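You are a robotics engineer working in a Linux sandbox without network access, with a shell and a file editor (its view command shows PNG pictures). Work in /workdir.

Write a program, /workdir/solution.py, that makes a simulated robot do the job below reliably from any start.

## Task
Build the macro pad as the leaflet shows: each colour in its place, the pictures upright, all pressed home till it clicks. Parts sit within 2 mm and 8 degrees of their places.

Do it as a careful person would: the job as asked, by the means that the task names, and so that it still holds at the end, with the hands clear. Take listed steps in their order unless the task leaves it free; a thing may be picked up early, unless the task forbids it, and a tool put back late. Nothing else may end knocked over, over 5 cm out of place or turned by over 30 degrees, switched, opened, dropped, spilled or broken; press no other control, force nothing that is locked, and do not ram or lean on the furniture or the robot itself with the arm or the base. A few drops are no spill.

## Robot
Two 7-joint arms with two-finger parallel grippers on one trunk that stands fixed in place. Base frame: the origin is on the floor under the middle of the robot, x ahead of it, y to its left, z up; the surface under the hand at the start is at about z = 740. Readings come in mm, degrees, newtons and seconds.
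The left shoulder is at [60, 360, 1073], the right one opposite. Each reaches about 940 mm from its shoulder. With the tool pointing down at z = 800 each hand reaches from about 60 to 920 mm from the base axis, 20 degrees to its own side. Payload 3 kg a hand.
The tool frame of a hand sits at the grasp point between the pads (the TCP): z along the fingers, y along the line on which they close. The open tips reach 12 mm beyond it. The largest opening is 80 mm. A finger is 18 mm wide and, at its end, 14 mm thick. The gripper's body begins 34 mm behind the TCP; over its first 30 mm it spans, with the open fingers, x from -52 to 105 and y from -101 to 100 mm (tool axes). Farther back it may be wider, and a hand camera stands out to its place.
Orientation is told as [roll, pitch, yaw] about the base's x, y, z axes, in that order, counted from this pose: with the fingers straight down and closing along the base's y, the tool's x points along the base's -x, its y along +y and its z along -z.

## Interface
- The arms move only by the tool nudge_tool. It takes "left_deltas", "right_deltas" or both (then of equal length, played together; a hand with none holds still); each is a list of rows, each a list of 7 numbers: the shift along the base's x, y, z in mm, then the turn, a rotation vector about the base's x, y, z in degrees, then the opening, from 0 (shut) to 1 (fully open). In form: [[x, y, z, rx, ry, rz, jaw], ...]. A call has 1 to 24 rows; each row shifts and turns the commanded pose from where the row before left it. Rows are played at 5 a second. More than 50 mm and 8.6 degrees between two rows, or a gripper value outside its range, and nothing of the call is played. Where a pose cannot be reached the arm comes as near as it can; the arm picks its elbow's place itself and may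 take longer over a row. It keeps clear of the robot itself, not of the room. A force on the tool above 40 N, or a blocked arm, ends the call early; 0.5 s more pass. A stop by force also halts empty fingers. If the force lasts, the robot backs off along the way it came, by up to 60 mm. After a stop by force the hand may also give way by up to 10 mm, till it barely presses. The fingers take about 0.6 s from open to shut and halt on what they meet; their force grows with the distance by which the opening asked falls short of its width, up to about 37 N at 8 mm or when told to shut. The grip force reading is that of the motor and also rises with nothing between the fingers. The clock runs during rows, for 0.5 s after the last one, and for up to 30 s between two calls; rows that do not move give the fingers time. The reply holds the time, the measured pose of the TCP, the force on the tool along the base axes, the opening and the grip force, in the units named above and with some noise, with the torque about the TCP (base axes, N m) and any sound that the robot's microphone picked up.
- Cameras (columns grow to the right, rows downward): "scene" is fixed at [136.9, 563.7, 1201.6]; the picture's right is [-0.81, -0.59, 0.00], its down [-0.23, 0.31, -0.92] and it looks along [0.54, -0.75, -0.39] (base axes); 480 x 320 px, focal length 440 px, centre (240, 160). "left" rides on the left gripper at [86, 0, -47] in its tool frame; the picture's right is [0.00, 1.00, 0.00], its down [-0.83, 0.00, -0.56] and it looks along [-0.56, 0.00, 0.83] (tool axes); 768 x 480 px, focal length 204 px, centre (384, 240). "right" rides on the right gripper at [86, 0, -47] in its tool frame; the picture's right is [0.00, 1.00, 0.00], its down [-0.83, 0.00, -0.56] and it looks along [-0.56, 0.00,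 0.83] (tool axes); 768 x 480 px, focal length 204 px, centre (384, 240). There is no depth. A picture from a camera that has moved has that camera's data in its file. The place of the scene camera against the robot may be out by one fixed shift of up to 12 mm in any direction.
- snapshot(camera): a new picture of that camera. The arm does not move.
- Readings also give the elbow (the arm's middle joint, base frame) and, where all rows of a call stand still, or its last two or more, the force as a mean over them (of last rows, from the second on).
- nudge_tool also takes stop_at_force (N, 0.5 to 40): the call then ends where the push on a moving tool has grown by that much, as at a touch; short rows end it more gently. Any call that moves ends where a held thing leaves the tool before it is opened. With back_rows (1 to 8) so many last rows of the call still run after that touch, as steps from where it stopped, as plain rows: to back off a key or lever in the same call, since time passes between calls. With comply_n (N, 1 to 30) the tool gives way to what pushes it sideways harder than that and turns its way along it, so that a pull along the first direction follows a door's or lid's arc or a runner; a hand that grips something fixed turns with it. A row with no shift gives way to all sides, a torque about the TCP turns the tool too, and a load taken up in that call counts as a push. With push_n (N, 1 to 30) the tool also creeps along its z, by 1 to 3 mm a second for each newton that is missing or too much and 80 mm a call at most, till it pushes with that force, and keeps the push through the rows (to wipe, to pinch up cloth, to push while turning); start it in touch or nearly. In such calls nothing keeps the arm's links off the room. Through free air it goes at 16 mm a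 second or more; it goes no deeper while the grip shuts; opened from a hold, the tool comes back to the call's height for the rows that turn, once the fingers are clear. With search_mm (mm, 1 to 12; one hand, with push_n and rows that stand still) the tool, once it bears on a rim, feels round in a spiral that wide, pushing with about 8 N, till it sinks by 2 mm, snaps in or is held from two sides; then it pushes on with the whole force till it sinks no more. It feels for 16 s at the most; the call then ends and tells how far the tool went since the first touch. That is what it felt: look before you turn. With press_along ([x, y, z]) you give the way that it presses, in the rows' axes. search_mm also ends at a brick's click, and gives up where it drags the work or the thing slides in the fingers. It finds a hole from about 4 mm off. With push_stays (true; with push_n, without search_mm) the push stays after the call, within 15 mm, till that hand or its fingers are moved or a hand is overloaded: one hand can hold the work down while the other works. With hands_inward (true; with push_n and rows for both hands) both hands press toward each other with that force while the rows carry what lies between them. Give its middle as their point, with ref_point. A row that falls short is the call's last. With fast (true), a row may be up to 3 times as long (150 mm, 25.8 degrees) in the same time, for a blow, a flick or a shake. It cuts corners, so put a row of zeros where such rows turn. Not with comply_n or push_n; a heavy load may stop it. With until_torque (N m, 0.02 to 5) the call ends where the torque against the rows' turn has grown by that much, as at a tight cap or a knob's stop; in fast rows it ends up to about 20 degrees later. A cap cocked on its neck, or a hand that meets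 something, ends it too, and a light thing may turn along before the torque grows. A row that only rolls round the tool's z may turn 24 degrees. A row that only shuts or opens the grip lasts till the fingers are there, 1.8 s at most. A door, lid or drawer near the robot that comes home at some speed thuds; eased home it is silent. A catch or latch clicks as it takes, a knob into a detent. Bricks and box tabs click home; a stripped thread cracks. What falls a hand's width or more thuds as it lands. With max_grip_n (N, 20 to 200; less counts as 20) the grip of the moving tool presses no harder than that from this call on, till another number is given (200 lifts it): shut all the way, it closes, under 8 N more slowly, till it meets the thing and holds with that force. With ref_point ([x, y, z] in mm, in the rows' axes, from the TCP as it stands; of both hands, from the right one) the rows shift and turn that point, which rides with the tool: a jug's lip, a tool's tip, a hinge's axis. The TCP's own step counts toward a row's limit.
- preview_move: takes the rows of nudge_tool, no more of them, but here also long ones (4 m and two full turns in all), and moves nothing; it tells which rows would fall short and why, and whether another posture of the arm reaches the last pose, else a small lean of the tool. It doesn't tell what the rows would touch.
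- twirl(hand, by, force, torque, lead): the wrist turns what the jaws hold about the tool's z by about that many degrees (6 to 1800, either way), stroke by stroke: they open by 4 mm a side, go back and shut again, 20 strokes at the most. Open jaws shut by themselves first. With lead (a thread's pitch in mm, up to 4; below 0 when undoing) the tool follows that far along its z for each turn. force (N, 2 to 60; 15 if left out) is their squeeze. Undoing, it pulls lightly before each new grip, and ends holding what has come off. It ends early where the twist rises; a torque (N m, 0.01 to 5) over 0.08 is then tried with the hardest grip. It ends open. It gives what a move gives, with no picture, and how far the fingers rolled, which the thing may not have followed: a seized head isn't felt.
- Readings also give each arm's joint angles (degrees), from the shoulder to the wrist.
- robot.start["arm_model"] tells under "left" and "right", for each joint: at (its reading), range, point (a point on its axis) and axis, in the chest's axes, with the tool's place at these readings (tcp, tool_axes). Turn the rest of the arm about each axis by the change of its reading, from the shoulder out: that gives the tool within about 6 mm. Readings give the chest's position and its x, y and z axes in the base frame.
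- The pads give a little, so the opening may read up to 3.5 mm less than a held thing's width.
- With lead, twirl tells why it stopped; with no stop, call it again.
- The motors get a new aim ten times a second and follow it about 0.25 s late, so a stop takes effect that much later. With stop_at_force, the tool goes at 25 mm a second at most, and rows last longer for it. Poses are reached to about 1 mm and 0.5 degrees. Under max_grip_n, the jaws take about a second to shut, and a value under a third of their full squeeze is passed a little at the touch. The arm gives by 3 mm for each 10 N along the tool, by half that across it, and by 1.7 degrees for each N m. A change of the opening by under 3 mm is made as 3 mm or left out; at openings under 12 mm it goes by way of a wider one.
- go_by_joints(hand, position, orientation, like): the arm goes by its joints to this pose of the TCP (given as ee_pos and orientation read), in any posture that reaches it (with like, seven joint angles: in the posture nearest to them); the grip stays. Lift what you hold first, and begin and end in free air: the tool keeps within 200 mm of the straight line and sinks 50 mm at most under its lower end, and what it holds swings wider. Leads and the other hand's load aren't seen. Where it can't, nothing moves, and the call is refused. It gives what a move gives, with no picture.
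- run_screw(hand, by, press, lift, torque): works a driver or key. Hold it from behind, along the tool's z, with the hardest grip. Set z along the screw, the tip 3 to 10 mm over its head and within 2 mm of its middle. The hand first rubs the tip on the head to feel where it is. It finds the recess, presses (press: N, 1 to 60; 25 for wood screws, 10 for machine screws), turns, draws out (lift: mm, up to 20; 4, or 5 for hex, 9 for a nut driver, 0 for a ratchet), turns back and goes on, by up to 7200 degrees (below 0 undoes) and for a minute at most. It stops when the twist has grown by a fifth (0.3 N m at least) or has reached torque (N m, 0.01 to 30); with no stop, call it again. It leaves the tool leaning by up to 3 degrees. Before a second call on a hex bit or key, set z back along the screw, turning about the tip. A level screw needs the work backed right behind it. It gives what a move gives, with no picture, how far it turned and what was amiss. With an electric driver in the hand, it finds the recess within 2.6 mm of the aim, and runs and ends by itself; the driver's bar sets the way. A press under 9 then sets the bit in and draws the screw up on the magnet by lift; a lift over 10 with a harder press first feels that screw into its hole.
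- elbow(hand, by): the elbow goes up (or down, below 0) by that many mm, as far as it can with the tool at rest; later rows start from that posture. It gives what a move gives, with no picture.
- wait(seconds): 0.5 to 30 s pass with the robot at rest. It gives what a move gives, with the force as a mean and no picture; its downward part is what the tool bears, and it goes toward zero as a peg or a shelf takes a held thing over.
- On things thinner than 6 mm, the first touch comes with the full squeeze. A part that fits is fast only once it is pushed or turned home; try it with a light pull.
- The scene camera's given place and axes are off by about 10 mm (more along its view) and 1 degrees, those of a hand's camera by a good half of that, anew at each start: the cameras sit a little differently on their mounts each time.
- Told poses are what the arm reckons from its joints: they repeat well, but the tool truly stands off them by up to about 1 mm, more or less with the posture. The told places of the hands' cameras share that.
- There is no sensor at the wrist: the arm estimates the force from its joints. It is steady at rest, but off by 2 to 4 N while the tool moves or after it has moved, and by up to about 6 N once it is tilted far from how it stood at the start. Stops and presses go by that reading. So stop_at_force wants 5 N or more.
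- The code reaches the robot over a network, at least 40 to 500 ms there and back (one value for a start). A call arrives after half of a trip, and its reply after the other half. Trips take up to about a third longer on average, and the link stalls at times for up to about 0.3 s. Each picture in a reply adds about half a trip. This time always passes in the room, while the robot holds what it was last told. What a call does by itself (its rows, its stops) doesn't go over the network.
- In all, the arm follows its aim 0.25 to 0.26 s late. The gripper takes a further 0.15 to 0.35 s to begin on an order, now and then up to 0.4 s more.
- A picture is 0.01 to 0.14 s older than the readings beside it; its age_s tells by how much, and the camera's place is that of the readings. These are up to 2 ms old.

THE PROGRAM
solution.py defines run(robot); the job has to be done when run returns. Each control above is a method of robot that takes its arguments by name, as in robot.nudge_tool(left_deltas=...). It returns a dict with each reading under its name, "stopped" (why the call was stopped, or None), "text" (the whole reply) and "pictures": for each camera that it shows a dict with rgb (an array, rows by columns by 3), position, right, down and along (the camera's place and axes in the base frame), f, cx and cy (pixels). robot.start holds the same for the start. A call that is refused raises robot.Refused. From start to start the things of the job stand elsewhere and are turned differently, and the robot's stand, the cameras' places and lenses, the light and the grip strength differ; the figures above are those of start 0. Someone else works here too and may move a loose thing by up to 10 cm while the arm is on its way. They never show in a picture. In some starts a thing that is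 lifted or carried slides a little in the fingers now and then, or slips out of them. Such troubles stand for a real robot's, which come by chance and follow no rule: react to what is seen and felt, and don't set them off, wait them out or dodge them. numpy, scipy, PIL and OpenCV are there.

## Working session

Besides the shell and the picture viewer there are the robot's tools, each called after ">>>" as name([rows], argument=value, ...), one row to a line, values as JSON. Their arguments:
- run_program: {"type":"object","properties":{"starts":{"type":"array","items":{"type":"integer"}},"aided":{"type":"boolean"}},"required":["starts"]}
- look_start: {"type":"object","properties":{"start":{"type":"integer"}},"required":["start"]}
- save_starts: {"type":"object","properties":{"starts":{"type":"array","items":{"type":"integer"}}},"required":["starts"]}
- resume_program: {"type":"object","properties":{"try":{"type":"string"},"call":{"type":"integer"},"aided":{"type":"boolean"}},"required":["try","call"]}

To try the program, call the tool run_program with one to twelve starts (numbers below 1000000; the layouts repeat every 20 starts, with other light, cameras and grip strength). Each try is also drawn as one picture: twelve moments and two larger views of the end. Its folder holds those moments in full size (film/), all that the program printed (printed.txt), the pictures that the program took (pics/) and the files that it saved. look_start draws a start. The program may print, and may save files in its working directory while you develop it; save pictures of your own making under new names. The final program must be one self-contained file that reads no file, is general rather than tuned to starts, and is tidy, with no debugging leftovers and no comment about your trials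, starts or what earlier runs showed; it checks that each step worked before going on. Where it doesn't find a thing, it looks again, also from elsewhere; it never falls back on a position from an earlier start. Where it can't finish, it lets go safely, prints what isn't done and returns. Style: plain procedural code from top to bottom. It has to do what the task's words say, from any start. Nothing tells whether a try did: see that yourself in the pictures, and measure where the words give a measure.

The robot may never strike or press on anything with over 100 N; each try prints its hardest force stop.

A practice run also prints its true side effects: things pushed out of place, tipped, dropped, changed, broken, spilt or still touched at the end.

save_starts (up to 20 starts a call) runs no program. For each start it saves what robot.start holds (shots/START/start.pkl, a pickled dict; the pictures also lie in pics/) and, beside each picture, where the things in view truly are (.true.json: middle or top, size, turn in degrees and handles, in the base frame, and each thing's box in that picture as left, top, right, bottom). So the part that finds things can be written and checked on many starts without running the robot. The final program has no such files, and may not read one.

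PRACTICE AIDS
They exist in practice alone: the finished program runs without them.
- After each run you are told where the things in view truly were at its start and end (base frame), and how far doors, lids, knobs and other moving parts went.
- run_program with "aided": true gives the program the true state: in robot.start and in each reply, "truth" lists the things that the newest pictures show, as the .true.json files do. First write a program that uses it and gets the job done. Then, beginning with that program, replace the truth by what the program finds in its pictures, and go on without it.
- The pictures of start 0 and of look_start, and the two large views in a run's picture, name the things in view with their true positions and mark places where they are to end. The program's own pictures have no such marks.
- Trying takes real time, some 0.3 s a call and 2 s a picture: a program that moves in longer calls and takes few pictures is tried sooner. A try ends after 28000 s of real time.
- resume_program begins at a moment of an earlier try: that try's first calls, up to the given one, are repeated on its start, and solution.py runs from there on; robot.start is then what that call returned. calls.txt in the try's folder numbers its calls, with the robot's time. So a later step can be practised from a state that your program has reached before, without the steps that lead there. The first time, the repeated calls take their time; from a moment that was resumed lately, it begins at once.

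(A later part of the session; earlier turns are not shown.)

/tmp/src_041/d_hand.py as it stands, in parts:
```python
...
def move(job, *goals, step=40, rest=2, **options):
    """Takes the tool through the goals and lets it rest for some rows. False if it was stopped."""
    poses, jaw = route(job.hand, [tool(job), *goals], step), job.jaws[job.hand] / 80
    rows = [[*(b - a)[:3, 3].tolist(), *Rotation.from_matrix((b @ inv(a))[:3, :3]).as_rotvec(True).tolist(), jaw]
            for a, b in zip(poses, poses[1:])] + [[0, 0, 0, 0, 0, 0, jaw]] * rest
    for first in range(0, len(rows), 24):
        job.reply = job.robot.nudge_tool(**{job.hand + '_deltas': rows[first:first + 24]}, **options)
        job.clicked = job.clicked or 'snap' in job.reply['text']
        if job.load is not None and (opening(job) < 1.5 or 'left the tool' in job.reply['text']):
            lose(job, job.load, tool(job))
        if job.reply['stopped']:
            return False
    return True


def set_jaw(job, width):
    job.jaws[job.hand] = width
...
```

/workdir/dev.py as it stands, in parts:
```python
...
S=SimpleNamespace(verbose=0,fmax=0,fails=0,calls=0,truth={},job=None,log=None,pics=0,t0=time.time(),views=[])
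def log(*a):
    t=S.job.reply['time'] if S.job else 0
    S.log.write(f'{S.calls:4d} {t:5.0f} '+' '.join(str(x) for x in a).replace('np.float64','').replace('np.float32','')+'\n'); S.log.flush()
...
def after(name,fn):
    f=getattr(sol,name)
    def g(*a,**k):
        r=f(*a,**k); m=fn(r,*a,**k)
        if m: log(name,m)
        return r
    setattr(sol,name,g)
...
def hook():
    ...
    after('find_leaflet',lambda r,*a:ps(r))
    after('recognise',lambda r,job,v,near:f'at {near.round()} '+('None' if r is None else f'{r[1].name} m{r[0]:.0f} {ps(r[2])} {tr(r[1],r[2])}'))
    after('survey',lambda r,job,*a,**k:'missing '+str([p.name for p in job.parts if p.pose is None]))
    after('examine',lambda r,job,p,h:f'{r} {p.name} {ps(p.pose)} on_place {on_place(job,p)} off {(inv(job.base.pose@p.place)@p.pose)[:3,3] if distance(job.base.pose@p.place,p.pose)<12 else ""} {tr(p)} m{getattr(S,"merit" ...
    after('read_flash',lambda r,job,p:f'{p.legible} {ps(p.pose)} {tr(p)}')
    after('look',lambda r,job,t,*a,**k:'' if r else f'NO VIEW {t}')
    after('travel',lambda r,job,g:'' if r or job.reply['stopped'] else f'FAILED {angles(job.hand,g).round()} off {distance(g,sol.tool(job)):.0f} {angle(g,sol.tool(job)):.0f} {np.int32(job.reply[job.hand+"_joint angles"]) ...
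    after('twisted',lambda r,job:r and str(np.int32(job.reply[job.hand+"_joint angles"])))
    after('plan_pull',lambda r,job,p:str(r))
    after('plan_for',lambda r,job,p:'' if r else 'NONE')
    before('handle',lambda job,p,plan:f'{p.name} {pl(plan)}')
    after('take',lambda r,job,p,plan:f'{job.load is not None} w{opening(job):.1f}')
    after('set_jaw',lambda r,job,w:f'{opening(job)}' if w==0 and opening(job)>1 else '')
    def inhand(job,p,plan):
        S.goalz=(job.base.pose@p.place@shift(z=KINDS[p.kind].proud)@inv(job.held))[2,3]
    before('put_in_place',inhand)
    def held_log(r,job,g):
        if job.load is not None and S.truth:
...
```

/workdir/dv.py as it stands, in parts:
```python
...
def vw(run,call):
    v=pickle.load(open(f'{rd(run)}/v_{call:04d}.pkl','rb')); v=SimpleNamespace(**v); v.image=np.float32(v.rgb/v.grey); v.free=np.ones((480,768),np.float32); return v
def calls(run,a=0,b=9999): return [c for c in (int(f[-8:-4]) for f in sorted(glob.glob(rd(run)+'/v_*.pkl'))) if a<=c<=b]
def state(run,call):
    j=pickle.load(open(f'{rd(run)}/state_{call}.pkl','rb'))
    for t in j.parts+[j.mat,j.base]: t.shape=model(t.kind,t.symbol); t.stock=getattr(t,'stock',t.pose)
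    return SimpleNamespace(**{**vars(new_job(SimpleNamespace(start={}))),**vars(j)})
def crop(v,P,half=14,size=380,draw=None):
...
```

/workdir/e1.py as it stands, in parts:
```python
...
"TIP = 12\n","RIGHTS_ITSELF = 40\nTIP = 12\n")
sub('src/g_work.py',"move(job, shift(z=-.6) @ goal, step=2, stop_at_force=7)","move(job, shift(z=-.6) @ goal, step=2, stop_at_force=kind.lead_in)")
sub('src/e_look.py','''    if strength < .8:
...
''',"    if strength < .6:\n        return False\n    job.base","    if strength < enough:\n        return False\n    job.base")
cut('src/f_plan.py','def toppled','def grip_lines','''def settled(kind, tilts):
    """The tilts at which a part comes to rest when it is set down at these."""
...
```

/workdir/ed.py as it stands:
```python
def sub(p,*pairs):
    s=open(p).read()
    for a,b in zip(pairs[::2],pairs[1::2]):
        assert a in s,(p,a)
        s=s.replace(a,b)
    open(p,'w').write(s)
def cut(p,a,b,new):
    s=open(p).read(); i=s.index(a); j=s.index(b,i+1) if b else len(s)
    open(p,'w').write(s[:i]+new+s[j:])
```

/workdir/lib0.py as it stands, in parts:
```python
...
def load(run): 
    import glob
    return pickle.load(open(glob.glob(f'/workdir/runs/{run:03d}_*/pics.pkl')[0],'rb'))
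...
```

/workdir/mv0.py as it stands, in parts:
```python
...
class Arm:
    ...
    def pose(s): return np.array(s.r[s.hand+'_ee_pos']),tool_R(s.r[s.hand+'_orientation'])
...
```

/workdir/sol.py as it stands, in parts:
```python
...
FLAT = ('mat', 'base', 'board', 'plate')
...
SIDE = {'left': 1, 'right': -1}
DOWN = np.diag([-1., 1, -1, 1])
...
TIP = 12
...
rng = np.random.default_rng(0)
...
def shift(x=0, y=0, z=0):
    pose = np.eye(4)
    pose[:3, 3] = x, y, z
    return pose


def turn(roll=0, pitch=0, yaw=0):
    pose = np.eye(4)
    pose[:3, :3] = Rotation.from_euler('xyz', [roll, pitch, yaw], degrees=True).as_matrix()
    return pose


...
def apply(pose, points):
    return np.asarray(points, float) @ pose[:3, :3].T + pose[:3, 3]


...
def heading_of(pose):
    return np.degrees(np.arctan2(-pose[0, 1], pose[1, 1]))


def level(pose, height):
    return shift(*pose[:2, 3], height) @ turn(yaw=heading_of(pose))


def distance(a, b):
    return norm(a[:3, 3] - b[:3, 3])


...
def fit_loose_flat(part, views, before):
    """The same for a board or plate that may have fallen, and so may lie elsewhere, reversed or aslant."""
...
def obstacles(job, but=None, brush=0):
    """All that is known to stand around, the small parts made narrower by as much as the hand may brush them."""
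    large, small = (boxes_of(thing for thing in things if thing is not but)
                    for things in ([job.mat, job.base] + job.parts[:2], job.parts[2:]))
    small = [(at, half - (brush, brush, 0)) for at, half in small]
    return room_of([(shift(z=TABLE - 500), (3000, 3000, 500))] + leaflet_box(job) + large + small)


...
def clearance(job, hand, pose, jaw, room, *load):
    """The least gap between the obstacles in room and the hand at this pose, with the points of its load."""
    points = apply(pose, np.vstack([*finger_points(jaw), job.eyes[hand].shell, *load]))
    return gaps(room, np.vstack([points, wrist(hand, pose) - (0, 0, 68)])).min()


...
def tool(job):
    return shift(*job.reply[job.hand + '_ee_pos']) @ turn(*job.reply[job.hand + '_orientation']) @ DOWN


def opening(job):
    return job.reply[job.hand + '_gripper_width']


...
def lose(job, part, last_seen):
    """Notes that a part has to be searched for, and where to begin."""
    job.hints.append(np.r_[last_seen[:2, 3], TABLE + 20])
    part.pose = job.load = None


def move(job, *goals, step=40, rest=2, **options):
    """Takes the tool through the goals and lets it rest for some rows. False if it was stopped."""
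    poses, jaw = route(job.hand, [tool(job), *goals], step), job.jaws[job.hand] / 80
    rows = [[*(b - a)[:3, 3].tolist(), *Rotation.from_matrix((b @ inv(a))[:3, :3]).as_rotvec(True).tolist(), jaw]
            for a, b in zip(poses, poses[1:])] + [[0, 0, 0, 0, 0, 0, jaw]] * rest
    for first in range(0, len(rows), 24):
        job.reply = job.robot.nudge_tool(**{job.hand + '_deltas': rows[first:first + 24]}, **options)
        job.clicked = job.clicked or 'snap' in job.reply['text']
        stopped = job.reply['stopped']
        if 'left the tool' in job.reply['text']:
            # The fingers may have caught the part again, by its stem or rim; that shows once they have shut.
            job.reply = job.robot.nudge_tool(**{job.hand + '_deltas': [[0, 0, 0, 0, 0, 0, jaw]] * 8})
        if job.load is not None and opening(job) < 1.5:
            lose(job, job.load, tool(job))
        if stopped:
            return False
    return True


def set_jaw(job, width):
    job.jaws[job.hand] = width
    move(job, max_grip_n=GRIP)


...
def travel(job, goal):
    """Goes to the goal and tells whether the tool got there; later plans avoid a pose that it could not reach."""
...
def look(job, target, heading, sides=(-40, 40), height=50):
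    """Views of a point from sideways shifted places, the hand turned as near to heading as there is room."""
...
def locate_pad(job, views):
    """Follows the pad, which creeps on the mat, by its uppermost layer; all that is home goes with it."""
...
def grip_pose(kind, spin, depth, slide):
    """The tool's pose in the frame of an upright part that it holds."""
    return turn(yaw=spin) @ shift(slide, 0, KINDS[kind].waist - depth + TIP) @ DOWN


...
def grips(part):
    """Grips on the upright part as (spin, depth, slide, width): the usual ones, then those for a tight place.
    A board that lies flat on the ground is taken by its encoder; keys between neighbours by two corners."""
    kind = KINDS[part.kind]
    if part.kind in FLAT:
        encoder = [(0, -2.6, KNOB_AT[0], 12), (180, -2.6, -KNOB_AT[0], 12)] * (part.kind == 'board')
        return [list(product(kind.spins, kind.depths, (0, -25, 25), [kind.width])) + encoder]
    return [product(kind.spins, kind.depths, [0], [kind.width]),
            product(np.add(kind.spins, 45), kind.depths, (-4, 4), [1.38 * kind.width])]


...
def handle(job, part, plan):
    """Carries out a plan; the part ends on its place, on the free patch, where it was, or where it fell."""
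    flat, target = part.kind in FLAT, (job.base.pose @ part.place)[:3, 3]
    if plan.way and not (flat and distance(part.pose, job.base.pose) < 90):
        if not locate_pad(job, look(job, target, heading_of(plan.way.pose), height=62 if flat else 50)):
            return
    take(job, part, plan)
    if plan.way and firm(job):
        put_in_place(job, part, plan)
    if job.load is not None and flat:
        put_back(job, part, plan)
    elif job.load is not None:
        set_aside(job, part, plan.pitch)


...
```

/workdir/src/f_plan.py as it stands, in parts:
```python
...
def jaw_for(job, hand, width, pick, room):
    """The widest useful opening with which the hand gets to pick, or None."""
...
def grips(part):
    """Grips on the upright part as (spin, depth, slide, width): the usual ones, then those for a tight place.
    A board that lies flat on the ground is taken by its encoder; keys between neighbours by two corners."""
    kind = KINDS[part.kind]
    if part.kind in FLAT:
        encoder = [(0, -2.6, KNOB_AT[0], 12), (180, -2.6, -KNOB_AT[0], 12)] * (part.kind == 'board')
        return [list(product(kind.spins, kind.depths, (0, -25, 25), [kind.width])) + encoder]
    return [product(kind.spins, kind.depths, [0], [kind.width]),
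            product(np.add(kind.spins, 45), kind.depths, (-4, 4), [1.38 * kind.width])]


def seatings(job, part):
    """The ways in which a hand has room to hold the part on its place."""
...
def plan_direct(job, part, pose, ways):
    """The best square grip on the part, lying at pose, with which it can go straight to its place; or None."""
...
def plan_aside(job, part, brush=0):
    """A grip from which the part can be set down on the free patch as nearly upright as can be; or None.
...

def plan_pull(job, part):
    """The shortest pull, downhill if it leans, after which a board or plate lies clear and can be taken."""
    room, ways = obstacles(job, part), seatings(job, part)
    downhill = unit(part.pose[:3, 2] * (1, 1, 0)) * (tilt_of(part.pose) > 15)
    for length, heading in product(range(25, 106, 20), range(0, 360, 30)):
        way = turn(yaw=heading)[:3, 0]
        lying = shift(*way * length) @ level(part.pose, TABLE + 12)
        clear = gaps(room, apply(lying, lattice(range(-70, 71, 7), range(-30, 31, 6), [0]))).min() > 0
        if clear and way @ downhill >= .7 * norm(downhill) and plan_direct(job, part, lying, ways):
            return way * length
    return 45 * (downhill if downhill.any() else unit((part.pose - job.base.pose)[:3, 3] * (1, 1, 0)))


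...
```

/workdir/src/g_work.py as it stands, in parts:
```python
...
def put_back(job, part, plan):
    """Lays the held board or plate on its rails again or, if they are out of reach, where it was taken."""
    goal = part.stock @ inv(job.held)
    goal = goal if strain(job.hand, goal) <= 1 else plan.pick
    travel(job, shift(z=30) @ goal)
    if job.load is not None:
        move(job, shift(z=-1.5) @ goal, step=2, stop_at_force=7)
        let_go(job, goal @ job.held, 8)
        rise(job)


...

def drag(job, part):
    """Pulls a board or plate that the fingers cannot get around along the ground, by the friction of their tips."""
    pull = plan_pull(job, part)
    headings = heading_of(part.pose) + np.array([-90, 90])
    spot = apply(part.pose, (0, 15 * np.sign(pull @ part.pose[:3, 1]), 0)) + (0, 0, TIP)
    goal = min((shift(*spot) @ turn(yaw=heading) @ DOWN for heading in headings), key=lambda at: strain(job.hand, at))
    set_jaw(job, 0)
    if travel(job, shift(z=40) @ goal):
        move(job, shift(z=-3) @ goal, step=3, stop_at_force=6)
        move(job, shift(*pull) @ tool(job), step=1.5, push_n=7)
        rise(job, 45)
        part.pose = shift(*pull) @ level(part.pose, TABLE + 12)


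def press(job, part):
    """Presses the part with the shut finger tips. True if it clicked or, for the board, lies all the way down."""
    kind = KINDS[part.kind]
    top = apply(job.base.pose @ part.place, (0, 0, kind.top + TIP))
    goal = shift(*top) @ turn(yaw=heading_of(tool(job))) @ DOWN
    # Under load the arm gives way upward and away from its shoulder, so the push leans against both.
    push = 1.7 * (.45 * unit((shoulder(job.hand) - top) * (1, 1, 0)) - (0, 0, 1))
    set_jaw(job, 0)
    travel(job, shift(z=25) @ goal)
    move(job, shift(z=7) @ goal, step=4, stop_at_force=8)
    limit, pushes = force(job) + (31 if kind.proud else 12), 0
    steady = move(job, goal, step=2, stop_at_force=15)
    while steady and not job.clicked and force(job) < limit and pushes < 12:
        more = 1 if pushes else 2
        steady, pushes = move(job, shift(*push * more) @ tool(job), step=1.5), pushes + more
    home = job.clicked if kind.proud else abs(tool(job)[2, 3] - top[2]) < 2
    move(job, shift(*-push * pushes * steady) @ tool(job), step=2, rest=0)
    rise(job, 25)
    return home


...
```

```bash
cd /workdir && grep -H "examine True \(switch plate\|circuit board\)" runs/0[2-4]*/log.txt | grep -v "on_place True" | grep -v "04[12]_start54" | grep -vE "76[23]\.[0-9]?\] h-(89|90).* t0 " | cut -c6-160; V=1 ./L 042_start54 371 440 | grep -v "\. \[" | cut -c1-150 | head -24
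```

```text
020_start47/log.txt: 150   244 examine True circuit board [553.3 114.4 761.7] h-90.1 t0 on_place False off  | err [ 0.3 -0.6 -1.9] yaw -90.0 tilt 0
032_start41/log.txt: 481   799 examine True circuit board [652.9 215.2 763. ] h-90.1 t0 on_place False off  | err [-0.1  0.2 -0.6] yaw -90.0 tilt 0
033_start41/log.txt: 534   896 examine True circuit board [676.7  40.9 769. ] h-89.7 t7 on_place False off  | err [-0.4 -1.5 -0.7] yaw -90.0 tilt 7 m0
035_start44/log.txt: 491   831 examine True circuit board [553.8 214.6 763. ] h-90.1 t0 on_place False off  | err [ 0.8 -0.4 -0.6] yaw -90.0 tilt 0 m-250
035_start45/log.txt: 209   424 examine True circuit board [552.1 215.3 761.2] h-90.0 t0 on_place False off  | err [-0.9  0.3 -2.4] yaw -90.0 tilt 0 m256
035_start45/log.txt: 263   522 examine True circuit board [568.1  97.8 768.7] h-93.0 t19 on_place False off  | err [-0.8  0.8 -0.5] yaw -90.0 tilt 19 m256
036_start51/log.txt: 182   394 examine True circuit board [602.9 314.9 763. ] h-89.9 t0 on_place False off  | err [-0.1 -0.1 -0.6] yaw -90.0 tilt 0 m273
036_start52/log.txt: 217   402 examine True switch plate [751.1 265.4 764.1] h-90.1 t0 on_place False off  | err [0.1 0.4 2.3] yaw -90.0 tilt 0 m0
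041_start56/log.txt: 320   636 examine True switch plate [644.3  80.4 773.4] h-91.1 t6 on_place False off  | err [ 1.3 -0.6  1.6] yaw -91.0 tilt 6 m630
041_start57/log.txt: 301   489 examine True circuit board [603.1 265.1 763. ] h-89.9 t0 on_place False off  | err [ 0.1  0.1 -0.6] yaw -90.0 tilt 0 m180
041_start57/log.txt: 390   637 examine True switch plate [624.9  61.9 782.6] h-89.4 t13 on_place False off  | err [-0.1 -0.3  0.8] yaw -90.0 tilt 13 m180
041_start58/log.txt: 237   443 examine True switch plate [654.5 116.5 771.3] h-89.3 t10 on_place False off  | err [0.7 0.4 1.6] yaw -90.0 tilt 10 m502
042_start54 
371 examine False switch plate [597.7 17.1 745.2] h-89.8 t0 on_place False off | err [-16.3 1.1 -20.6] yaw -88.0 tilt 25 m0
371 survey start
409 survey missing []
409 plan_for NONE
413 examine True switch plate [615. 16.5 766.8] h-86.9 t25 on_place False off | err [0.7 0.5 1.2] yaw -88.0 tilt 25 m0
413 plan_for NONE
413 plan_pull [65. 0. 0.]
416 STOP stopped in row 15 touch; the [1.7 1. -0.6] [629. 16.9 777.3]
424 examine True switch plate [619.6 18.1 764.1] h-91.8 t25 on_place False off | err [1.3 0.2 0.4] yaw -92.0 tilt 25 m0
424 plan_for NONE
424 plan_pull [45. 0. 0.]
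427 STOP stopped in row 16 touch; the [2.1 -0.7 2.2] [634.5 17.5 773.9]
435 examine True switch plate [619.7 18.1 764.3] h-91.9 t25 on_place False off | err [1.4 0.1 0.7] yaw -92.0 tilt 25 m0
435 plan_for NONE
435 plan_pull [45. 0. 0.]
438 STOP stopped in row 16 touch; the [1.8 0.3 2.9] [634.2 17.6 773.9]
439 STOP stopped in row 21 the force on the tool passed its limit at 40 N (the reading [1.3 0.2 1.4] [662.3 17. 760.1]
```

```bash
cd /workdir && python3 - <<'E'
from ed import *
cut('src/f_plan.py','def plan_pull(',None,'''def plan_lift(job, part):
    """An upright grip across a leaning board or plate, with which it can be laid on its rails again; or None."""
    room, hands = obstacles(job, part), sorted(SIDE, key=lambda hand: hand != job.hand)
    for depth, slide, hand, spin in product((3, 2, 1.3), (0, -25, 25, -50, 50), hands, (0, 180)):
        edges = apply(part.pose, [(slide, -29, 0), (slide, 29, 0)])
        pick = shift(*edges.mean(0)[:2], edges[:, 2].min() - depth + TIP) @ turn(yaw=heading_of(part.pose) + spin) @ DOWN
        jaw = jaw_for(job, hand, norm((edges[1] - edges[0])[:2]) + 2, pick, room)
        if jaw and np.ptp(edges[:, 2]) < 30:
            held = inv(pick) @ level(part.pose, edges[:, 2].mean())
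            return SimpleNamespace(hand=hand, pick=pick, jaw=jaw, held=held, way=None, pitch=0, cost=0)
    return None


def plan_for(job, part):
    plan = plan_direct(job, part, part.pose, seatings(job, part))
    if part.kind in FLAT:
        return plan or plan_lift(job, part)
    for brush in (0, 1.5, 3):
        plan = plan or plan_aside(job, part, brush)
    return plan


''')
cut('src/g_work.py','def drag(','def press(','')
sub('src/g_work.py','''            if part.kind in FLAT:
                drag(job, part)
''','','move(job, shift(z=-1.5) @ goal, step=2, stop_at_force=7)','move(job, shift(z=-1.5 if plan.way else -12) @ goal, step=2, stop_at_force=7)')
sub('dev.py',"    after('plan_pull',lambda r,job,p:str(r))\n","")
E
sh build.sh; cat > patch.py <<'E'
_put=sol.put_in_place; _r=np.random.default_rng(int(abs(S.job.reply['left_ee_pos'][0]*10))); _n={'board':1,'plate':4}
def put(job,part,plan):
    if _n.get(part.kind,0)>0:
        _n[part.kind]-=1
        t=_r.uniform(.1,.75); at=(1-t)*part.stock[:3,3]+t*job.base.pose[:3,3]; at[2]=798
        goal=shift(*at)@turn(yaw=heading_of(job.base.pose))@inv(job.held)
        if sol.travel(job,goal) and job.load is not None:
            log('DROP',part.name,round(t,2)); sol.lose(job,part,sol.tool(job)); sol.set_jaw(job,min(opening(job)+12,80))
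        return
    _put(job,part,plan)
sol.put_in_place=put
_inst=sol.install
sol.install=lambda job,part: part.kind in FLAT and _inst(job,part)
_pf=sol.plan_for
def pf(job,part):
    r=_pf(job,part); S.none=0 if r else getattr(S,'none',0)+1
    if S.none>8: raise RuntimeError('no plan')
    return r
sol.plan_for=pf
E
python3 - <<'E'
import sys,pickle,os
sys.path.insert(0,'/workdir')
from dv import *
j=state('041_start54',288); p=j.parts[1]
for T in (shift(615,215,757)@turn(yaw=-90)@turn(roll=12),shift(625,90,762)@turn(yaw=-90)@turn(roll=-22),shift(680,-20,752)@turn(yaw=-80)):
    p.pose=T; r=plan_for(j,p); print(r and (r.hand,r.pick[:3,3],r.jaw,r.way))
os.chdir('/tmp')
import dev
class R:
    start=pickle.load(open('/workdir/shots/0/start.pkl','rb')); Refused=RuntimeError
r,j=dev.start(R()); print('ok',dev.sol.put_in_place)
E
```

```text
('left', array([615. , 215. , 761.7]), np.float64(68.73256084256082), None)
('right', array([625. , 115. , 761.8]), np.float64(65.77666356487362), None)
('right', array([680. , -20. , 762.3]), 68, namespace(hand='right', spin=180, depth=-0.3, slide=0, width=58, pose=array([[ -0. ,  -1. ,   0. , 581.3],
       [ -1. ,   0. ,   0. ,  20. ],
       [  0. ,   0. ,  -1. , 781.9],
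       [  0. ,   0. ,   0. ,   1. ]])))
ok <function put at 0x7fe01c471800>
```

>>> run_program(starts=[59,60,67,78], aided=true)

```text
start 59: the program ran to its end; ended at 1077 s after 543 calls; force stops 0; side effects: none; picture: runs/043_start59/film.png
truly, at the start (base frame, mm): circuit board middle [553.0, 215.0, 775.0], turned -90.0 degrees; switch plate middle [651.0, 215.0, 761.0], turned -90.0 degrees; volume knob middle [731.0, -99.0, 751.0], turned -95.0 degrees; red switch middle [538.0, -182.0, 757.0], turned 129.0 degrees; orange play keycap middle [500.0, 42.0, 753.0], turned 136.0 degrees; yellow switch middle [643.0, 67.0, 757.0], turned -64.0 degrees; teal camera keycap middle [563.0, -242.0, 753.0], turned 91.0 degrees; blue switch middle [627.0, -110.0, 760.0], turned -90.0 degrees; white bell keycap middle [476.0, -127.0, 745.0], turned -40.0 degrees; green switch middle [743.0, -237.0, 749.0], turned 28.0 degrees; red microphone keycap middle [481.0, -21.0, 745.0], turned -93.0 degrees; white switch middle [500.0, -57.0, 757.0], turned 68.0 degrees; pink heart keycap middle [527.0, -233.0, 753.0], turned 167.0 degrees; purple switch middle [725.0, 22.0, 749.0], turned 155.0 degrees; black flash keycap middle [488.0, 111.0, 751.0], turned 70.0 degrees; macro pad base middle [580.0, 20.0, 760.0], turned -90.0 degrees
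truly, at the end (base frame, mm): circuit board middle [580.0, 20.0, 777.0], turned -90.0 degrees; switch plate middle [605.0, 84.0, 769.0], turned -89.0 degrees; volume knob middle [731.0, -99.0, 751.0], turned -95.0 degrees; red switch middle [538.0, -182.0, 757.0], turned 129.0 degrees; orange play keycap middle [500.0, 42.0, 753.0], turned 136.0 degrees; yellow switch middle [643.0, 67.0, 757.0], turned -64.0 degrees; teal camera keycap middle [563.0, -242.0, 753.0], turned 91.0 degrees; blue switch middle [627.0, -110.0, 760.0], turned -90.0 degrees; white bell keycap middle [476.0, -127.0, 745.0], turned -40.0 degrees; green switch middle [743.0, -237.0, 749.0], turned 28.0 degrees; red microphone keycap middle [481.0, -21.0, 745.0], turned -93.0 degrees; white switch middle [500.0, -57.0, 757.0], turned 68.0 degrees; pink heart keycap middle [527.0, -233.0, 753.0], turned 168.0 degrees; purple switch middle [725.0, 22.0, 749.0], turned 155.0 degrees; black flash keycap middle [488.0, 111.0, 750.0], turned 70.0 degrees; grey project board middle [605.0, 20.0, 751.0], turned -90.0 degrees
Traceback (most recent call last):
  File "/workdir/dev.py", line 111, in run
    try: sol.run(robot)
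         ~~~~~~~^^^^^^^
  File "/workdir/sol.py", line 1463, in run
    if not part.home and not install(job, part):
                             ~~~~~~~^^^^^^^^^^^
  File "<string>", line 13, in <lambda>
  File "/workdir/dev.py", line 50, in g
    return f(*a,**k)
  File "/workdir/sol.py", line 1416, in install
    elif plan := plan_for(job, part):
                 ~~~~~~~~^^^^^^^^^^^
  File "<string>", line 17, in pf
RuntimeError: no plan

start 60: the program ran to its end; ended at 856 s after 487 calls; force stops 0; side effects: none; picture: runs/043_start60/film.png
truly, at the start (base frame, mm): circuit board middle [603.0, 165.0, 775.0], turned -90.0 degrees; switch plate middle [701.0, 165.0, 761.0], turned -90.0 degrees; volume knob middle [742.0, -139.0, 756.0], turned -19.0 degrees; red switch middle [563.0, -165.0, 757.0], turned 165.0 degrees; orange play keycap middle [584.0, -202.0, 753.0], turned 4.0 degrees; yellow switch middle [800.0, -29.0, 749.0], turned -85.0 degrees; teal camera keycap middle [642.0, 72.0, 753.0], turned 77.0 degrees; blue switch middle [673.0, -130.0, 757.0], turned -170.0 degrees; white bell keycap middle [796.0, -269.0, 745.0], turned 103.0 degrees; green switch middle [651.0, -168.0, 756.0], turned -110.0 degrees; red microphone keycap middle [617.0, -292.0, 753.0], turned 161.0 degrees; white switch middle [527.0, -301.0, 748.0], turned -85.0 degrees; pink heart keycap middle [538.0, 4.0, 751.0], turned -56.0 degrees; purple switch middle [782.0, -142.0, 749.0], turned -37.0 degrees; black flash keycap middle [565.0, -127.0, 753.0], turned -10.0 degrees; macro pad base middle [630.0, -30.0, 760.0], turned -90.0 degrees
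truly, at the end (base frame, mm): circuit board middle [630.0, -31.0, 777.0], turned -90.0 degrees; switch plate middle [630.0, -30.0, 768.0], turned -90.0 degrees; volume knob middle [742.0, -139.0, 756.0], turned -19.0 degrees; red switch middle [563.0, -165.0, 757.0], turned 165.0 degrees; orange play keycap middle [584.0, -202.0, 753.0], turned 4.0 degrees; yellow switch middle [800.0, -29.0, 749.0], turned -85.0 degrees; teal camera keycap middle [642.0, 72.0, 753.0], turned 77.0 degrees; blue switch middle [673.0, -130.0, 757.0], turned -170.0 degrees; white bell keycap middle [796.0, -269.0, 745.0], turned 103.0 degrees; green switch middle [651.0, -168.0, 756.0], turned -110.0 degrees; red microphone keycap middle [617.0, -292.0, 753.0], turned 161.0 degrees; white switch middle [527.0, -301.0, 748.0], turned -85.0 degrees; pink heart keycap middle [538.0, 4.0, 751.0], turned -56.0 degrees; purple switch middle [782.0, -142.0, 749.0], turned -37.0 degrees; black flash keycap middle [565.0, -127.0, 753.0], turned -10.0 degrees; teal t-shirt middle [680.0, 720.0, 742.0], its own corners (two of the hem, then the upper outer ends) [[313.0, 969.0, 742.0], [313.0, 471.0, 742.0], [863.0, 358.0, 741.0], [862.0, 1082.0, 741.0]], the middle of its top edge [993.0, 720.0, 742.0], 100% lying open
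Not done: blue switch, purple switch, yellow switch, white switch, red switch, green switch, white bell keycap, black flash keycap, teal camera keycap, pink heart keycap, orange play keycap, red microphone keycap, volume knob

start 67: the program ran to its end; ended at 814 s after 481 calls; force stops 0; side effects: none; picture: runs/043_start67/film.png
truly, at the start (base frame, mm): circuit board middle [553.0, 115.0, 775.0], turned -90.0 degrees; switch plate middle [651.0, 115.0, 761.0], turned -90.0 degrees; volume knob middle [710.0, -234.0, 756.0], turned -99.0 degrees; red switch middle [485.0, -193.0, 749.0], turned -10.0 degrees; orange play keycap middle [529.0, -267.0, 753.0], turned 116.0 degrees; yellow switch middle [748.0, -187.0, 749.0], turned 24.0 degrees; teal camera keycap middle [475.0, -295.0, 745.0], turned 174.0 degrees; blue switch middle [706.0, -336.0, 757.0], turned 102.0 degrees; white bell keycap middle [470.0, -118.0, 745.0], turned -4.0 degrees; green switch middle [563.0, -337.0, 757.0], turned 9.0 degrees; red microphone keycap middle [598.0, 40.0, 753.0], turned 87.0 degrees; white switch middle [745.0, -329.0, 749.0], turned -166.0 degrees; pink heart keycap middle [496.0, 63.0, 753.0], turned 2.0 degrees; purple switch middle [675.0, -183.0, 756.0], turned 106.0 degrees; black flash keycap middle [484.0, -84.0, 745.0], turned -81.0 degrees; macro pad base middle [580.0, -80.0, 760.0], turned -90.0 degrees
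truly, at the end (base frame, mm): circuit board middle [580.0, -80.0, 777.0], turned -90.0 degrees; switch plate middle [580.0, -80.0, 768.0], turned -90.0 degrees; volume knob middle [710.0, -234.0, 756.0], turned -99.0 degrees; red switch middle [485.0, -193.0, 749.0], turned -10.0 degrees; orange play keycap middle [529.0, -267.0, 753.0], turned 116.0 degrees; yellow switch middle [748.0, -187.0, 749.0], turned 24.0 degrees; teal camera keycap middle [475.0, -295.0, 745.0], turned 174.0 degrees; blue switch middle [706.0, -336.0, 757.0], turned 102.0 degrees; white bell keycap middle [470.0, -118.0, 745.0], turned -4.0 degrees; green switch middle [563.0, -337.0, 757.0], turned 9.0 degrees; red microphone keycap middle [598.0, 40.0, 753.0], turned 88.0 degrees; white switch middle [745.0, -329.0, 749.0], turned -166.0 degrees; pink heart keycap middle [496.0, 63.0, 753.0], turned 2.0 degrees; purple switch middle [675.0, -183.0, 756.0], turned 106.0 degrees; black flash keycap middle [484.0, -84.0, 745.0], turned -81.0 degrees; teal t-shirt middle [630.0, 670.0, 742.0], its own corners (two of the hem, then the upper outer ends) [[263.0, 919.0, 742.0], [263.0, 421.0, 742.0], [812.0, 308.0, 741.0], [811.0, 1033.0, 741.0]], the middle of its top edge [943.0, 670.0, 742.0], 100% lying open
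Not done: blue switch, purple switch, yellow switch, white switch, red switch, green switch, white bell keycap, black flash keycap, teal camera keycap, pink heart keycap, orange play keycap, red microphone keycap, volume knob

start 78: the program ran to its end; ended at 1326 s after 736 calls; force stops 0; side effects: none; picture: runs/043_start78/film.png
truly, at the start (base frame, mm): circuit board middle [603.0, 215.0, 775.0], turned -90.0 degrees; switch plate middle [701.0, 215.0, 761.0], turned -90.0 degrees; volume knob middle [780.0, -167.0, 748.0], turned -18.0 degrees; red switch middle [530.0, -42.0, 749.0], turned -7.0 degrees; orange play keycap middle [694.0, -230.0, 753.0], turned -84.0 degrees; yellow switch middle [755.0, -110.0, 757.0], turned -94.0 degrees; teal camera keycap middle [644.0, 163.0, 753.0], turned 4.0 degrees; blue switch middle [551.0, 34.0, 757.0], turned 141.0 degrees; white bell keycap middle [589.0, -205.0, 753.0], turned 178.0 degrees; green switch middle [614.0, -152.0, 757.0], turned -19.0 degrees; red microphone keycap middle [536.0, -121.0, 750.0], turned 149.0 degrees; white switch middle [637.0, -118.0, 757.0], turned -84.0 degrees; pink heart keycap middle [533.0, 150.0, 745.0], turned -90.0 degrees; purple switch middle [729.0, 88.0, 757.0], turned 108.0 degrees; black flash keycap middle [532.0, -220.0, 749.0], turned -27.0 degrees; macro pad base middle [630.0, 20.0, 760.0], turned -90.0 degrees
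truly, at the end (base frame, mm): circuit board middle [645.0, 58.0, 777.0], turned -91.0 degrees; switch plate middle [719.0, 211.0, 763.0], turned -80.0 degrees; volume knob middle [787.0, -162.0, 748.0], turned -52.0 degrees; red switch middle [530.0, -42.0, 749.0], turned -7.0 degrees; orange play keycap middle [704.0, -193.0, 753.0], turned -85.0 degrees; yellow switch middle [766.0, -92.0, 756.0], turned 83.0 degrees; teal camera keycap middle [662.0, 201.0, 753.0], turned 3.0 degrees; blue switch middle [536.0, 97.0, 748.0], turned -17.0 degrees; white bell keycap middle [600.0, -166.0, 753.0], turned 177.0 degrees; green switch middle [623.0, -122.0, 756.0], turned -18.0 degrees; red microphone keycap middle [538.0, -115.0, 745.0], turned 170.0 degrees; white switch middle [650.0, -85.0, 756.0], turned -89.0 degrees; pink heart keycap middle [533.0, 150.0, 745.0], turned -90.0 degrees; purple switch middle [747.0, 120.0, 756.0], turned 102.0 degrees; black flash keycap middle [534.0, -219.0, 745.0], turned -22.0 degrees; teal t-shirt middle [680.0, 770.0, 742.0], its own corners (two of the hem, then the upper outer ends) [[313.0, 1019.0, 742.0], [313.0, 521.0, 742.0], [863.0, 408.0, 741.0], [862.0, 1132.0, 741.0]], the middle of its top edge [993.0, 770.0, 742.0], 100% lying open
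Not done: switch plate, blue switch, purple switch, yellow switch, white switch, red switch, green switch, white bell keycap, black flash keycap, teal camera keycap, pink heart keycap, orange play keycap, red microphone keycap, volume knob
```

```bash
cd /workdir && for s in 59 60 67 78; do ./L 043_start$s | cut -c1-1300; done; V=1 ./L 043_start59 | grep "examine" | tail -3 | cut -c1-170
```

```text
043_start59  survey missing ['blue switch']@154 survey missing []@276
276 circuit boar: E R d2.3 w57.2 HELD[-0.6 1. -2.2]t1 DROP circuit board 0.4@292 survey missing []@330 Et6 L(0,-6) d2.3 w57.2 E+[-0. -0.2 1.] P13
365 switch plate: E L d3.3 w58.0 HELD[-0.1 -0.2 1.7]t0 DROP switch plate 0.74@381 survey missing []@419 Et7 R(6,-4) d1 s-25 w57.8 DROP switch plate 0.27@431 survey missing []@468 Et8 L(7,-3) d3.3 w58.0 HELD[0.1 -0.3 1.8]t0 DROP switch plate 0.68@484 survey missing []@522 Et41 ERR@526[1.4 -0. 0.3]t41 plan_for NONE@526 plan_for NONE@526 Et40 plan_for NONE@531 plan_for NONE@531 Et41 plan_for NONE@535 plan_for NONE@535 Et41 plan_for NONE@539 plan_for NONE@539 Et41 plan_for NONE@543 Traceback (most recent call last):@543
  File "/workdir/dev.py", line 111, in run
    try: sol.run(robot)
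         ~~~~~~~^^^^^^^
  File "/workdir/sol.py", line 1463, in run
    if not part.home and not install(job, part):
                             ~~~~~~~^^^^^^^^^^^
  File "<string>", line 13, in <lambda>
  File "/workdir/dev.py", line 50, in g
    return f(*a,**k)
  File "/workdir/sol.py", line 1416, in install
    elif plan := plan_for(job, part):
                 ~~~~~~~~^^^^^^^^^^^
  File "<string>", line 17, in pf
RuntimeError: no plan
 END cpu 168 real 619@543
043_start60  survey missing []@137
137 circuit boar: E L d2.3 w57.2 DROP circuit board 0.14@153 survey missing []@192 E R d2.3 w57.2 E+[0.8 -0. -1.1] P15
228 switch plate: E L d3.3 w57.8 DROP switch plate 0.34@245 survey missing []@284 Et13 L(9,-8) d3.3 w58.0 DROP switch plate 0.14@302 survey missing []@340 E ERR@346[0.3 0. 1.]t5 L d3.3 s-25 w57.8 HELD[0.8 0.1 1.3]t5 DROP switch plate 0.7@358 survey missing []@397 Et8 R(7,-5) d2.3 w57.8 DROP switch plate 0.35@409 survey missing []@448 Et12 L(9,-8) d3.3 w57.8 E+[0.1 -0.7 1.] P19 END cpu 129 real 525@487
043_start67  survey missing []@137
137 circuit boar: E R d2.3 w57.3 DROP circuit board 0.11@153 survey missing []@191 E L d2.3 w57.0 E+[1. 0.4 1.2] ERR@216[-0.3 -1.4 1.2]t0 P13
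226 switch plate: E L d3.3 w57.9 DROP switch plate 0.16@242 survey missing []@280 E ERR@284[0.3 0.9 1.3]t5 R d3.3 s-25 w57.6 HELD[-0.1 0.8 1.6]t6 DROP switch plate 0.27@296 survey missing []@334 E ERR@338[-0.3 -1.1 2.]t7 L d3.3 w57.6 HELD[-0.4 -0.8 2.]t6 DROP switch plate 0.24@350 survey missing []@388 E R d3.3 w57.9 HELD[0.2 0.7 1.]t4 DROP switch plate 0.5@404 survey missing []@442 Et24 L(-24,6) d2.3 s-25 w57.9 E+[-0. -0.2 0.8] P21 END cpu 112 real 492@481
043_start78  survey missing []@142
142 circuit boar: E L d2.3 w57.0 DROP circuit board 0.35@159 survey missing []@197 Et6 L(0,-6) d2.3 w57.4 E+[-0.2 0.1 1.2] P16
234 switch plate: E L d3.3 w57.7 HELD[0.8 -0.4 2.1]t1 DROP switch plate 0.47@250 survey missing []@289 Et10 L(-10,0) d3.3 w57.7 HELD[0.9 0.6 2.3]t0 DROP switch plate 0.17@307 survey missing []@345 Et9 L(5,7) d3.3 s-25 w57.7 HELD[1.5 0.4 1.8]t1 DROP switch plate 0.59@363 survey missing []@402 Et21 ERR@408[1.9 0.5 1.8]t21 L ASIDE0 w17.8 STOP@414!!stopped in row 4 (the held thing left the tool; the commanded pose is now the [0.9 -1 HELD[3. 1. 13.]t90 STOP@418 E-FAIL@425t8 ERR@425[2.3 -2.3 -9.7]t93 E-FAIL@429t31 ERR@429[1.9 -2.6 -18.9]t93 survey missing []@487 plan_for NONE@487 Et9 ERR@491[-0.1 0.6 -1.3]t170 L(1,9) d3.3 locate_pad False [631.3 20.3 760.] h-90.0 t0 | err [-13.7 -37.7 0.] yaw -91.0 tilt 0@495 Et9 ERR@499[0.3 0.5 -1.6]t170 L(0,9) d3.3 locate_pad False [631.3 20.3 760.] h-90.0 t0 | err [-13.7 -37.7 0.] yaw -91.0 tilt 0@503 Et10 ERR@507[0.8 0.6 -1.4]t170 L(0,10) d3.3 locate_pad False [631.3 20.3 760.] h-90.0 t0 | err [-13.7 -37.7 0.] yaw -91.0 tilt 0@511 Et10 ERR@515[0.6 0.4 -1.3]t170 L(0,10) d3.3 locate_pad False [631.3 20.3 760.] h-90.0 t0 | err [-13.7 -37.7 0.] yaw -91.0 tilt 0@519 Et10 ERR@523[0.6 0.4 -1.3]t170 L(0,10) d3.3 locate_pad False [631.3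 20.3 760.] h-90.0 t0 | err [-13.7 -37.7 0.] yaw -91.0 tilt 0@527 Et10 ERR@531[0.6 0.4 -1.5]t170 L(0,9) d3.3 locate_pad Fal
535 examine True switch plate [606.6 83.2 770.6] h-89.2 t41 on_place False off | err [1.1 -0.8 1.] yaw -89.0 tilt 41 m45
539 examine True switch plate [606.3 83. 770.7] h-89.3 t41 on_place False off | err [0.8 -1. 1.2] yaw -89.0 tilt 41 m45
543 examine True switch plate [606.1 82.9 771.2] h-89.7 t41 on_place False off | err [0.6 -1.1 1.6] yaw -89.0 tilt 41 m45
```

```bash
cd /workdir && V=2 ./L 043_start78 402 425 | cut -c1-150 | grep -v "fit_flat"; V=2 ./L 043_start78 491 499 | cut -c1-150; python3 - <<'E'
from dv import *
run='043_start78'
cs=calls(run,402,408)[-1:]+calls(run,491,495)[-2:]; print(cs)
cv2.imwrite('/tmp/a.png',np.hstack([crop(vw(run,k),np.array([645,70,765.]),110,400) for k in cs])[...,::-1])
E
```

```text
043_start78 
402 survey missing []
408 examine True switch plate [669.2 99.6 763.5] h-85.0 t21 on_place False off | err [1.9 0.5 1.8] yaw -85.0 tilt 21 m524
408 handle switch plate left rpy[0. 0. -85.] at[667. 124.5 762.] jaw66 cost0.0 ASIDE pitch0
412 set_jaw 17.8
414 STOP stopped in row 4 (the held thing left the tool; the commanded pose is now the [0.9 -1.5 -3.5] [667.7 124.7 794.]
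415 take True w1.5
417 put_in_place | err [3. 1. 13.] yaw -90.0 tilt 90
418 STOP stopped in row 3 (touch; the c [-1.1 -4.5 -1.9] [701.2 238. 792.1]
418 let_go dz 17.6 [701.2 238. 792.1] h-90.3 t179 w1.5 F[-1.1 -4.5 -1.9]
425 examine False switch plate [701.2 207.7 768.] h89.8 t8 on_place False off | err [2.3 -2.3 -9.7] yaw -90.0 tilt 93 m524
043_start78 
491 fit_flat switch plate [803. 120.8 784.6] h-91.8 t0 s-0.06
491 fit_flat switch plate [719.4 210. 761.9] h-75.5 t0 s0.73
491 fit_flat switch plate [718.9 211.4 762.4] h-80.0 t9 s1.43
491 fit_flat switch plate [718.9 211.4 762.4] h-80.0 t9 s1.42
491 examine True switch plate [718.9 211.4 762.4] h-80.0 t9 on_place False off | err [-0.1 0.6 -1.3] yaw -80.0 tilt 170 m0
491 handle switch plate left rpy[1. 9. -80.] at[719.1 210.4 769.] jaw68 cost-3.2 DIRECT spin0 d3.3 s0
495 fit_flat circuit board [645.7 28.1 767.] h-90.6 t0 s0.52
495 fit_flat circuit board [653.3 28.7 745.6] h88.8 t0 s0.22
495 locate_pad False [631.3 20.3 760.] h-90.0 t0 | err [-13.7 -37.7 0.] yaw -91.0 tilt 0
499 fit_flat switch plate [719. 211.6 761.1] h-79.3 t0 s0.63
499 fit_flat switch plate [719. 211.7 761.1] h-79.3 t0 s0.63
499 fit_flat switch plate [719.4 211.3 762.1] h-80.2 t9 s1.25
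499 fit_flat switch plate [719.4 211.4 762.1] h-80.2 t9 s1.25
499 examine True switch plate [719.4 211.4 762.1] h-80.2 t9 on_place False off | err [0.3 0.5 -1.6] yaw -80.0 tilt 170 m0
499 handle switch plate left rpy[0. 9. -80.] at[719.5 210.3 768.7] jaw68 cost-3.2 DIRECT spin0 d3.3 s0
[408, 493, 495]
```

View /tmp/a.png

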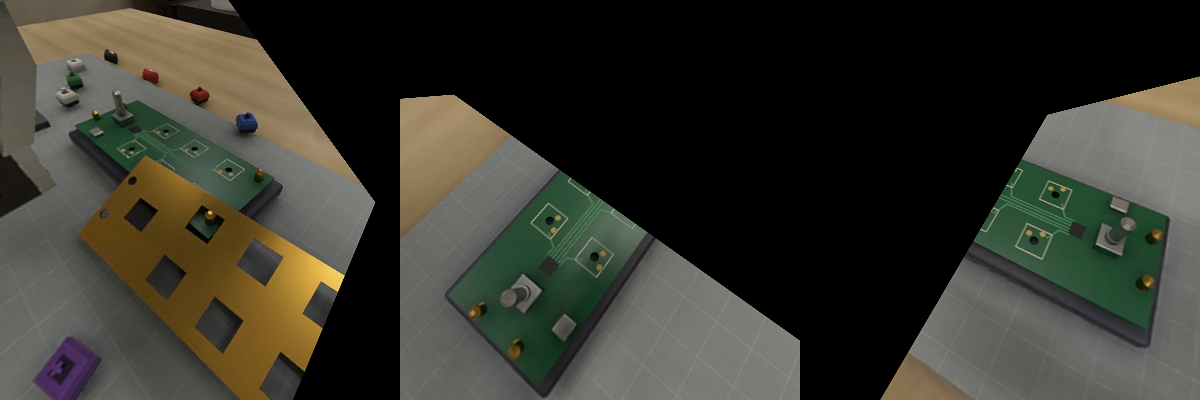

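```bash
cd /workdir && python3 - <<'E'
from ed import *
cut('src/f_plan.py','def plan_lift(',None,'''def plan_for(job, part):
    plan = plan_direct(job, part, part.pose, seatings(job, part))
    for brush in () if part.kind in FLAT else (0, 1.5, 3):
        plan = plan or plan_aside(job, part, brush)
    return plan


''')
sub('src/f_plan.py','(0, -25, 25), [kind.width]','(0, -25, 25, -50, 50), [kind.width]')
sub('src/g_work.py','shift(z=-1.5 if plan.way else -12)','shift(z=-1.5)',
'''    flat, target = part.kind in FLAT, (job.base.pose @ part.place)[:3, 3]
    if plan.way and not (flat and distance(part.pose, job.base.pose) < 90):
        if not locate_pad(job, look(job, target, heading_of(plan.way.pose), height=62 if flat else 50)):
            return
''','''    flat, target = part.kind in FLAT, (job.base.pose @ part.place)[:3, 3]
    if plan.way and not (flat and distance(part.pose, job.base.pose) < 90):
        if not locate_pad(job, look(job, target, heading_of(plan.way.pose), height=62 if flat else 50)):
            locate_pad(job, look(job, job.base.pose[:3, 3], rng.uniform(0, 360), height=140))
            return
''')
cut('src/d_hand.py',"        stopped = job.reply['stopped']","    return True\n\n\ndef set_jaw",'''        if job.load is not None and (opening(job) < 1.5 or 'left the tool' in job.reply['text']):
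            # The fingers open, lest they catch the slipping part again by its stem or rim.
            lose(job, job.load, tool(job))
            set_jaw(job, job.grip + 5)
            return False
        if job.reply['stopped']:
            return False
''')
E
sh build.sh; python3 - <<'E'
from dv import *
import sol
for run,st,T in (('043_start78',234,None),('043_start59',365,None)):
    j=state(run,st); p=j.parts[1]
    c=408 if '78' in run else 543
    vs=[vw(run,k) for k in calls(run,c-8,c)[-2:]]
    before=shift(669.2,99.6,763.5)@turn(yaw=-85) if '78' in run else shift(606,83,771)@turn(yaw=-89.7)@turn(roll=-41)
    p.pose,s=fit_loose_flat(p,vs,before); print(p.pose[:3,3],p.pose[:3,2]*10,s)
    r=plan_for(j,p); print(r and (r.hand,r.way.slide,r.way.depth))
    room=obstacles(j,p)
    print([[round(float(clearance(j,'left',p.pose@grip_pose('plate',sp,d,sl),63,room)),1) for sl in (-50,-25,0,25,50)] for d in (1,-.3) for sp in (0,180)])
j=state('043_start78',234); 
print(len(seatings(j,j.parts[1])),set((w.slide,w.depth) for w in seatings(j,j.parts[1])))
E
```

```text
[669.2  99.6 763.5] [3.6 0.3 9.3] 0.9623902055965341
None
[[-4.0, -3.9, -3.9, -3.9, -3.8], [-3.8, -3.9, -3.9, -3.9, -4.0], [-2.8, -2.7, -2.7, -2.6, -2.6], [-2.6, -2.6, -2.7, -2.7, -2.8]]
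[606.1  82.9 771.1] [6.5 0.1 7.6] 0.853540436940899
None
[[-6.0, -6.0, -5.9, -5.9, -5.9], [-5.9, -5.9, -5.9, -6.0, -6.0], [-5.0, -5.0, -5.0, -5.4, -4.9], [-4.9, -5.4, -5.0, -5.0, -5.0]]
40 {(0, 3.3), (25, -0.3), (-50, -0.3), (25, 2.3), (-50, 2.3), (25, 1), (-50, 1), (50, 3.3), (-25, 3.3), (0, 2.3), (0, -0.3), (0, 1), (50, 2.3), (-25, 2.3), (50, -0.3), (-25, -0.3), (50, 1), (25, 3.3), (-25, 1), (-50, 3.3)}
```

```bash
cd /workdir && rm patch.py; python3 -m pyflakes sol.py 2>&1 | head; python3 -m pycodestyle --max-line-length=120 sol.py 2>&1 | head -20; awk 'length>120{print FILENAME":"FNR": "length}' src/*.py; wc sol.py; python3 - <<'E'
import ast,re
s=open('/workdir/sol.py').read(); t=ast.parse(s)
names=[n.name for n in t.body if isinstance(n,ast.FunctionDef)]+[x.id for n in t.body if isinstance(n,ast.Assign) for x in n.targets if isinstance(x,ast.Name)]
print('unused',[n for n in names if len(re.findall(r'\b'+n+r'\b',s))<2])
print('dups',[n for n in set(names) if names.count(n)>1])
for f in t.body:
    if isinstance(f,ast.FunctionDef):
        st={n.id for n in ast.walk(f) if isinstance(n,ast.Name) and isinstance(n.ctx,ast.Store)}|{a.arg for a in f.args.args}
        ld={n.id for n in ast.walk(f) if isinstance(n,ast.Name) and isinstance(n.ctx,ast.Load)}
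        if st-ld-{'_'}: print(f.name,'unused',st-ld)
        if st&set(names): print(f.name,'shadows',st&set(names))
E
```

```text
python3.13: No module named pyflakes
python3.13: No module named pycodestyle
src/e_look.py:147: 121
 1454  9738 73011 sol.py
unused ['run']
dups []
direction_bin shadows {'rise'}
model shadows {'rise'}
leaders shadows {'taken'}
fit_part shadows {'taken'}
find_leaflet shadows {'rise'}
```

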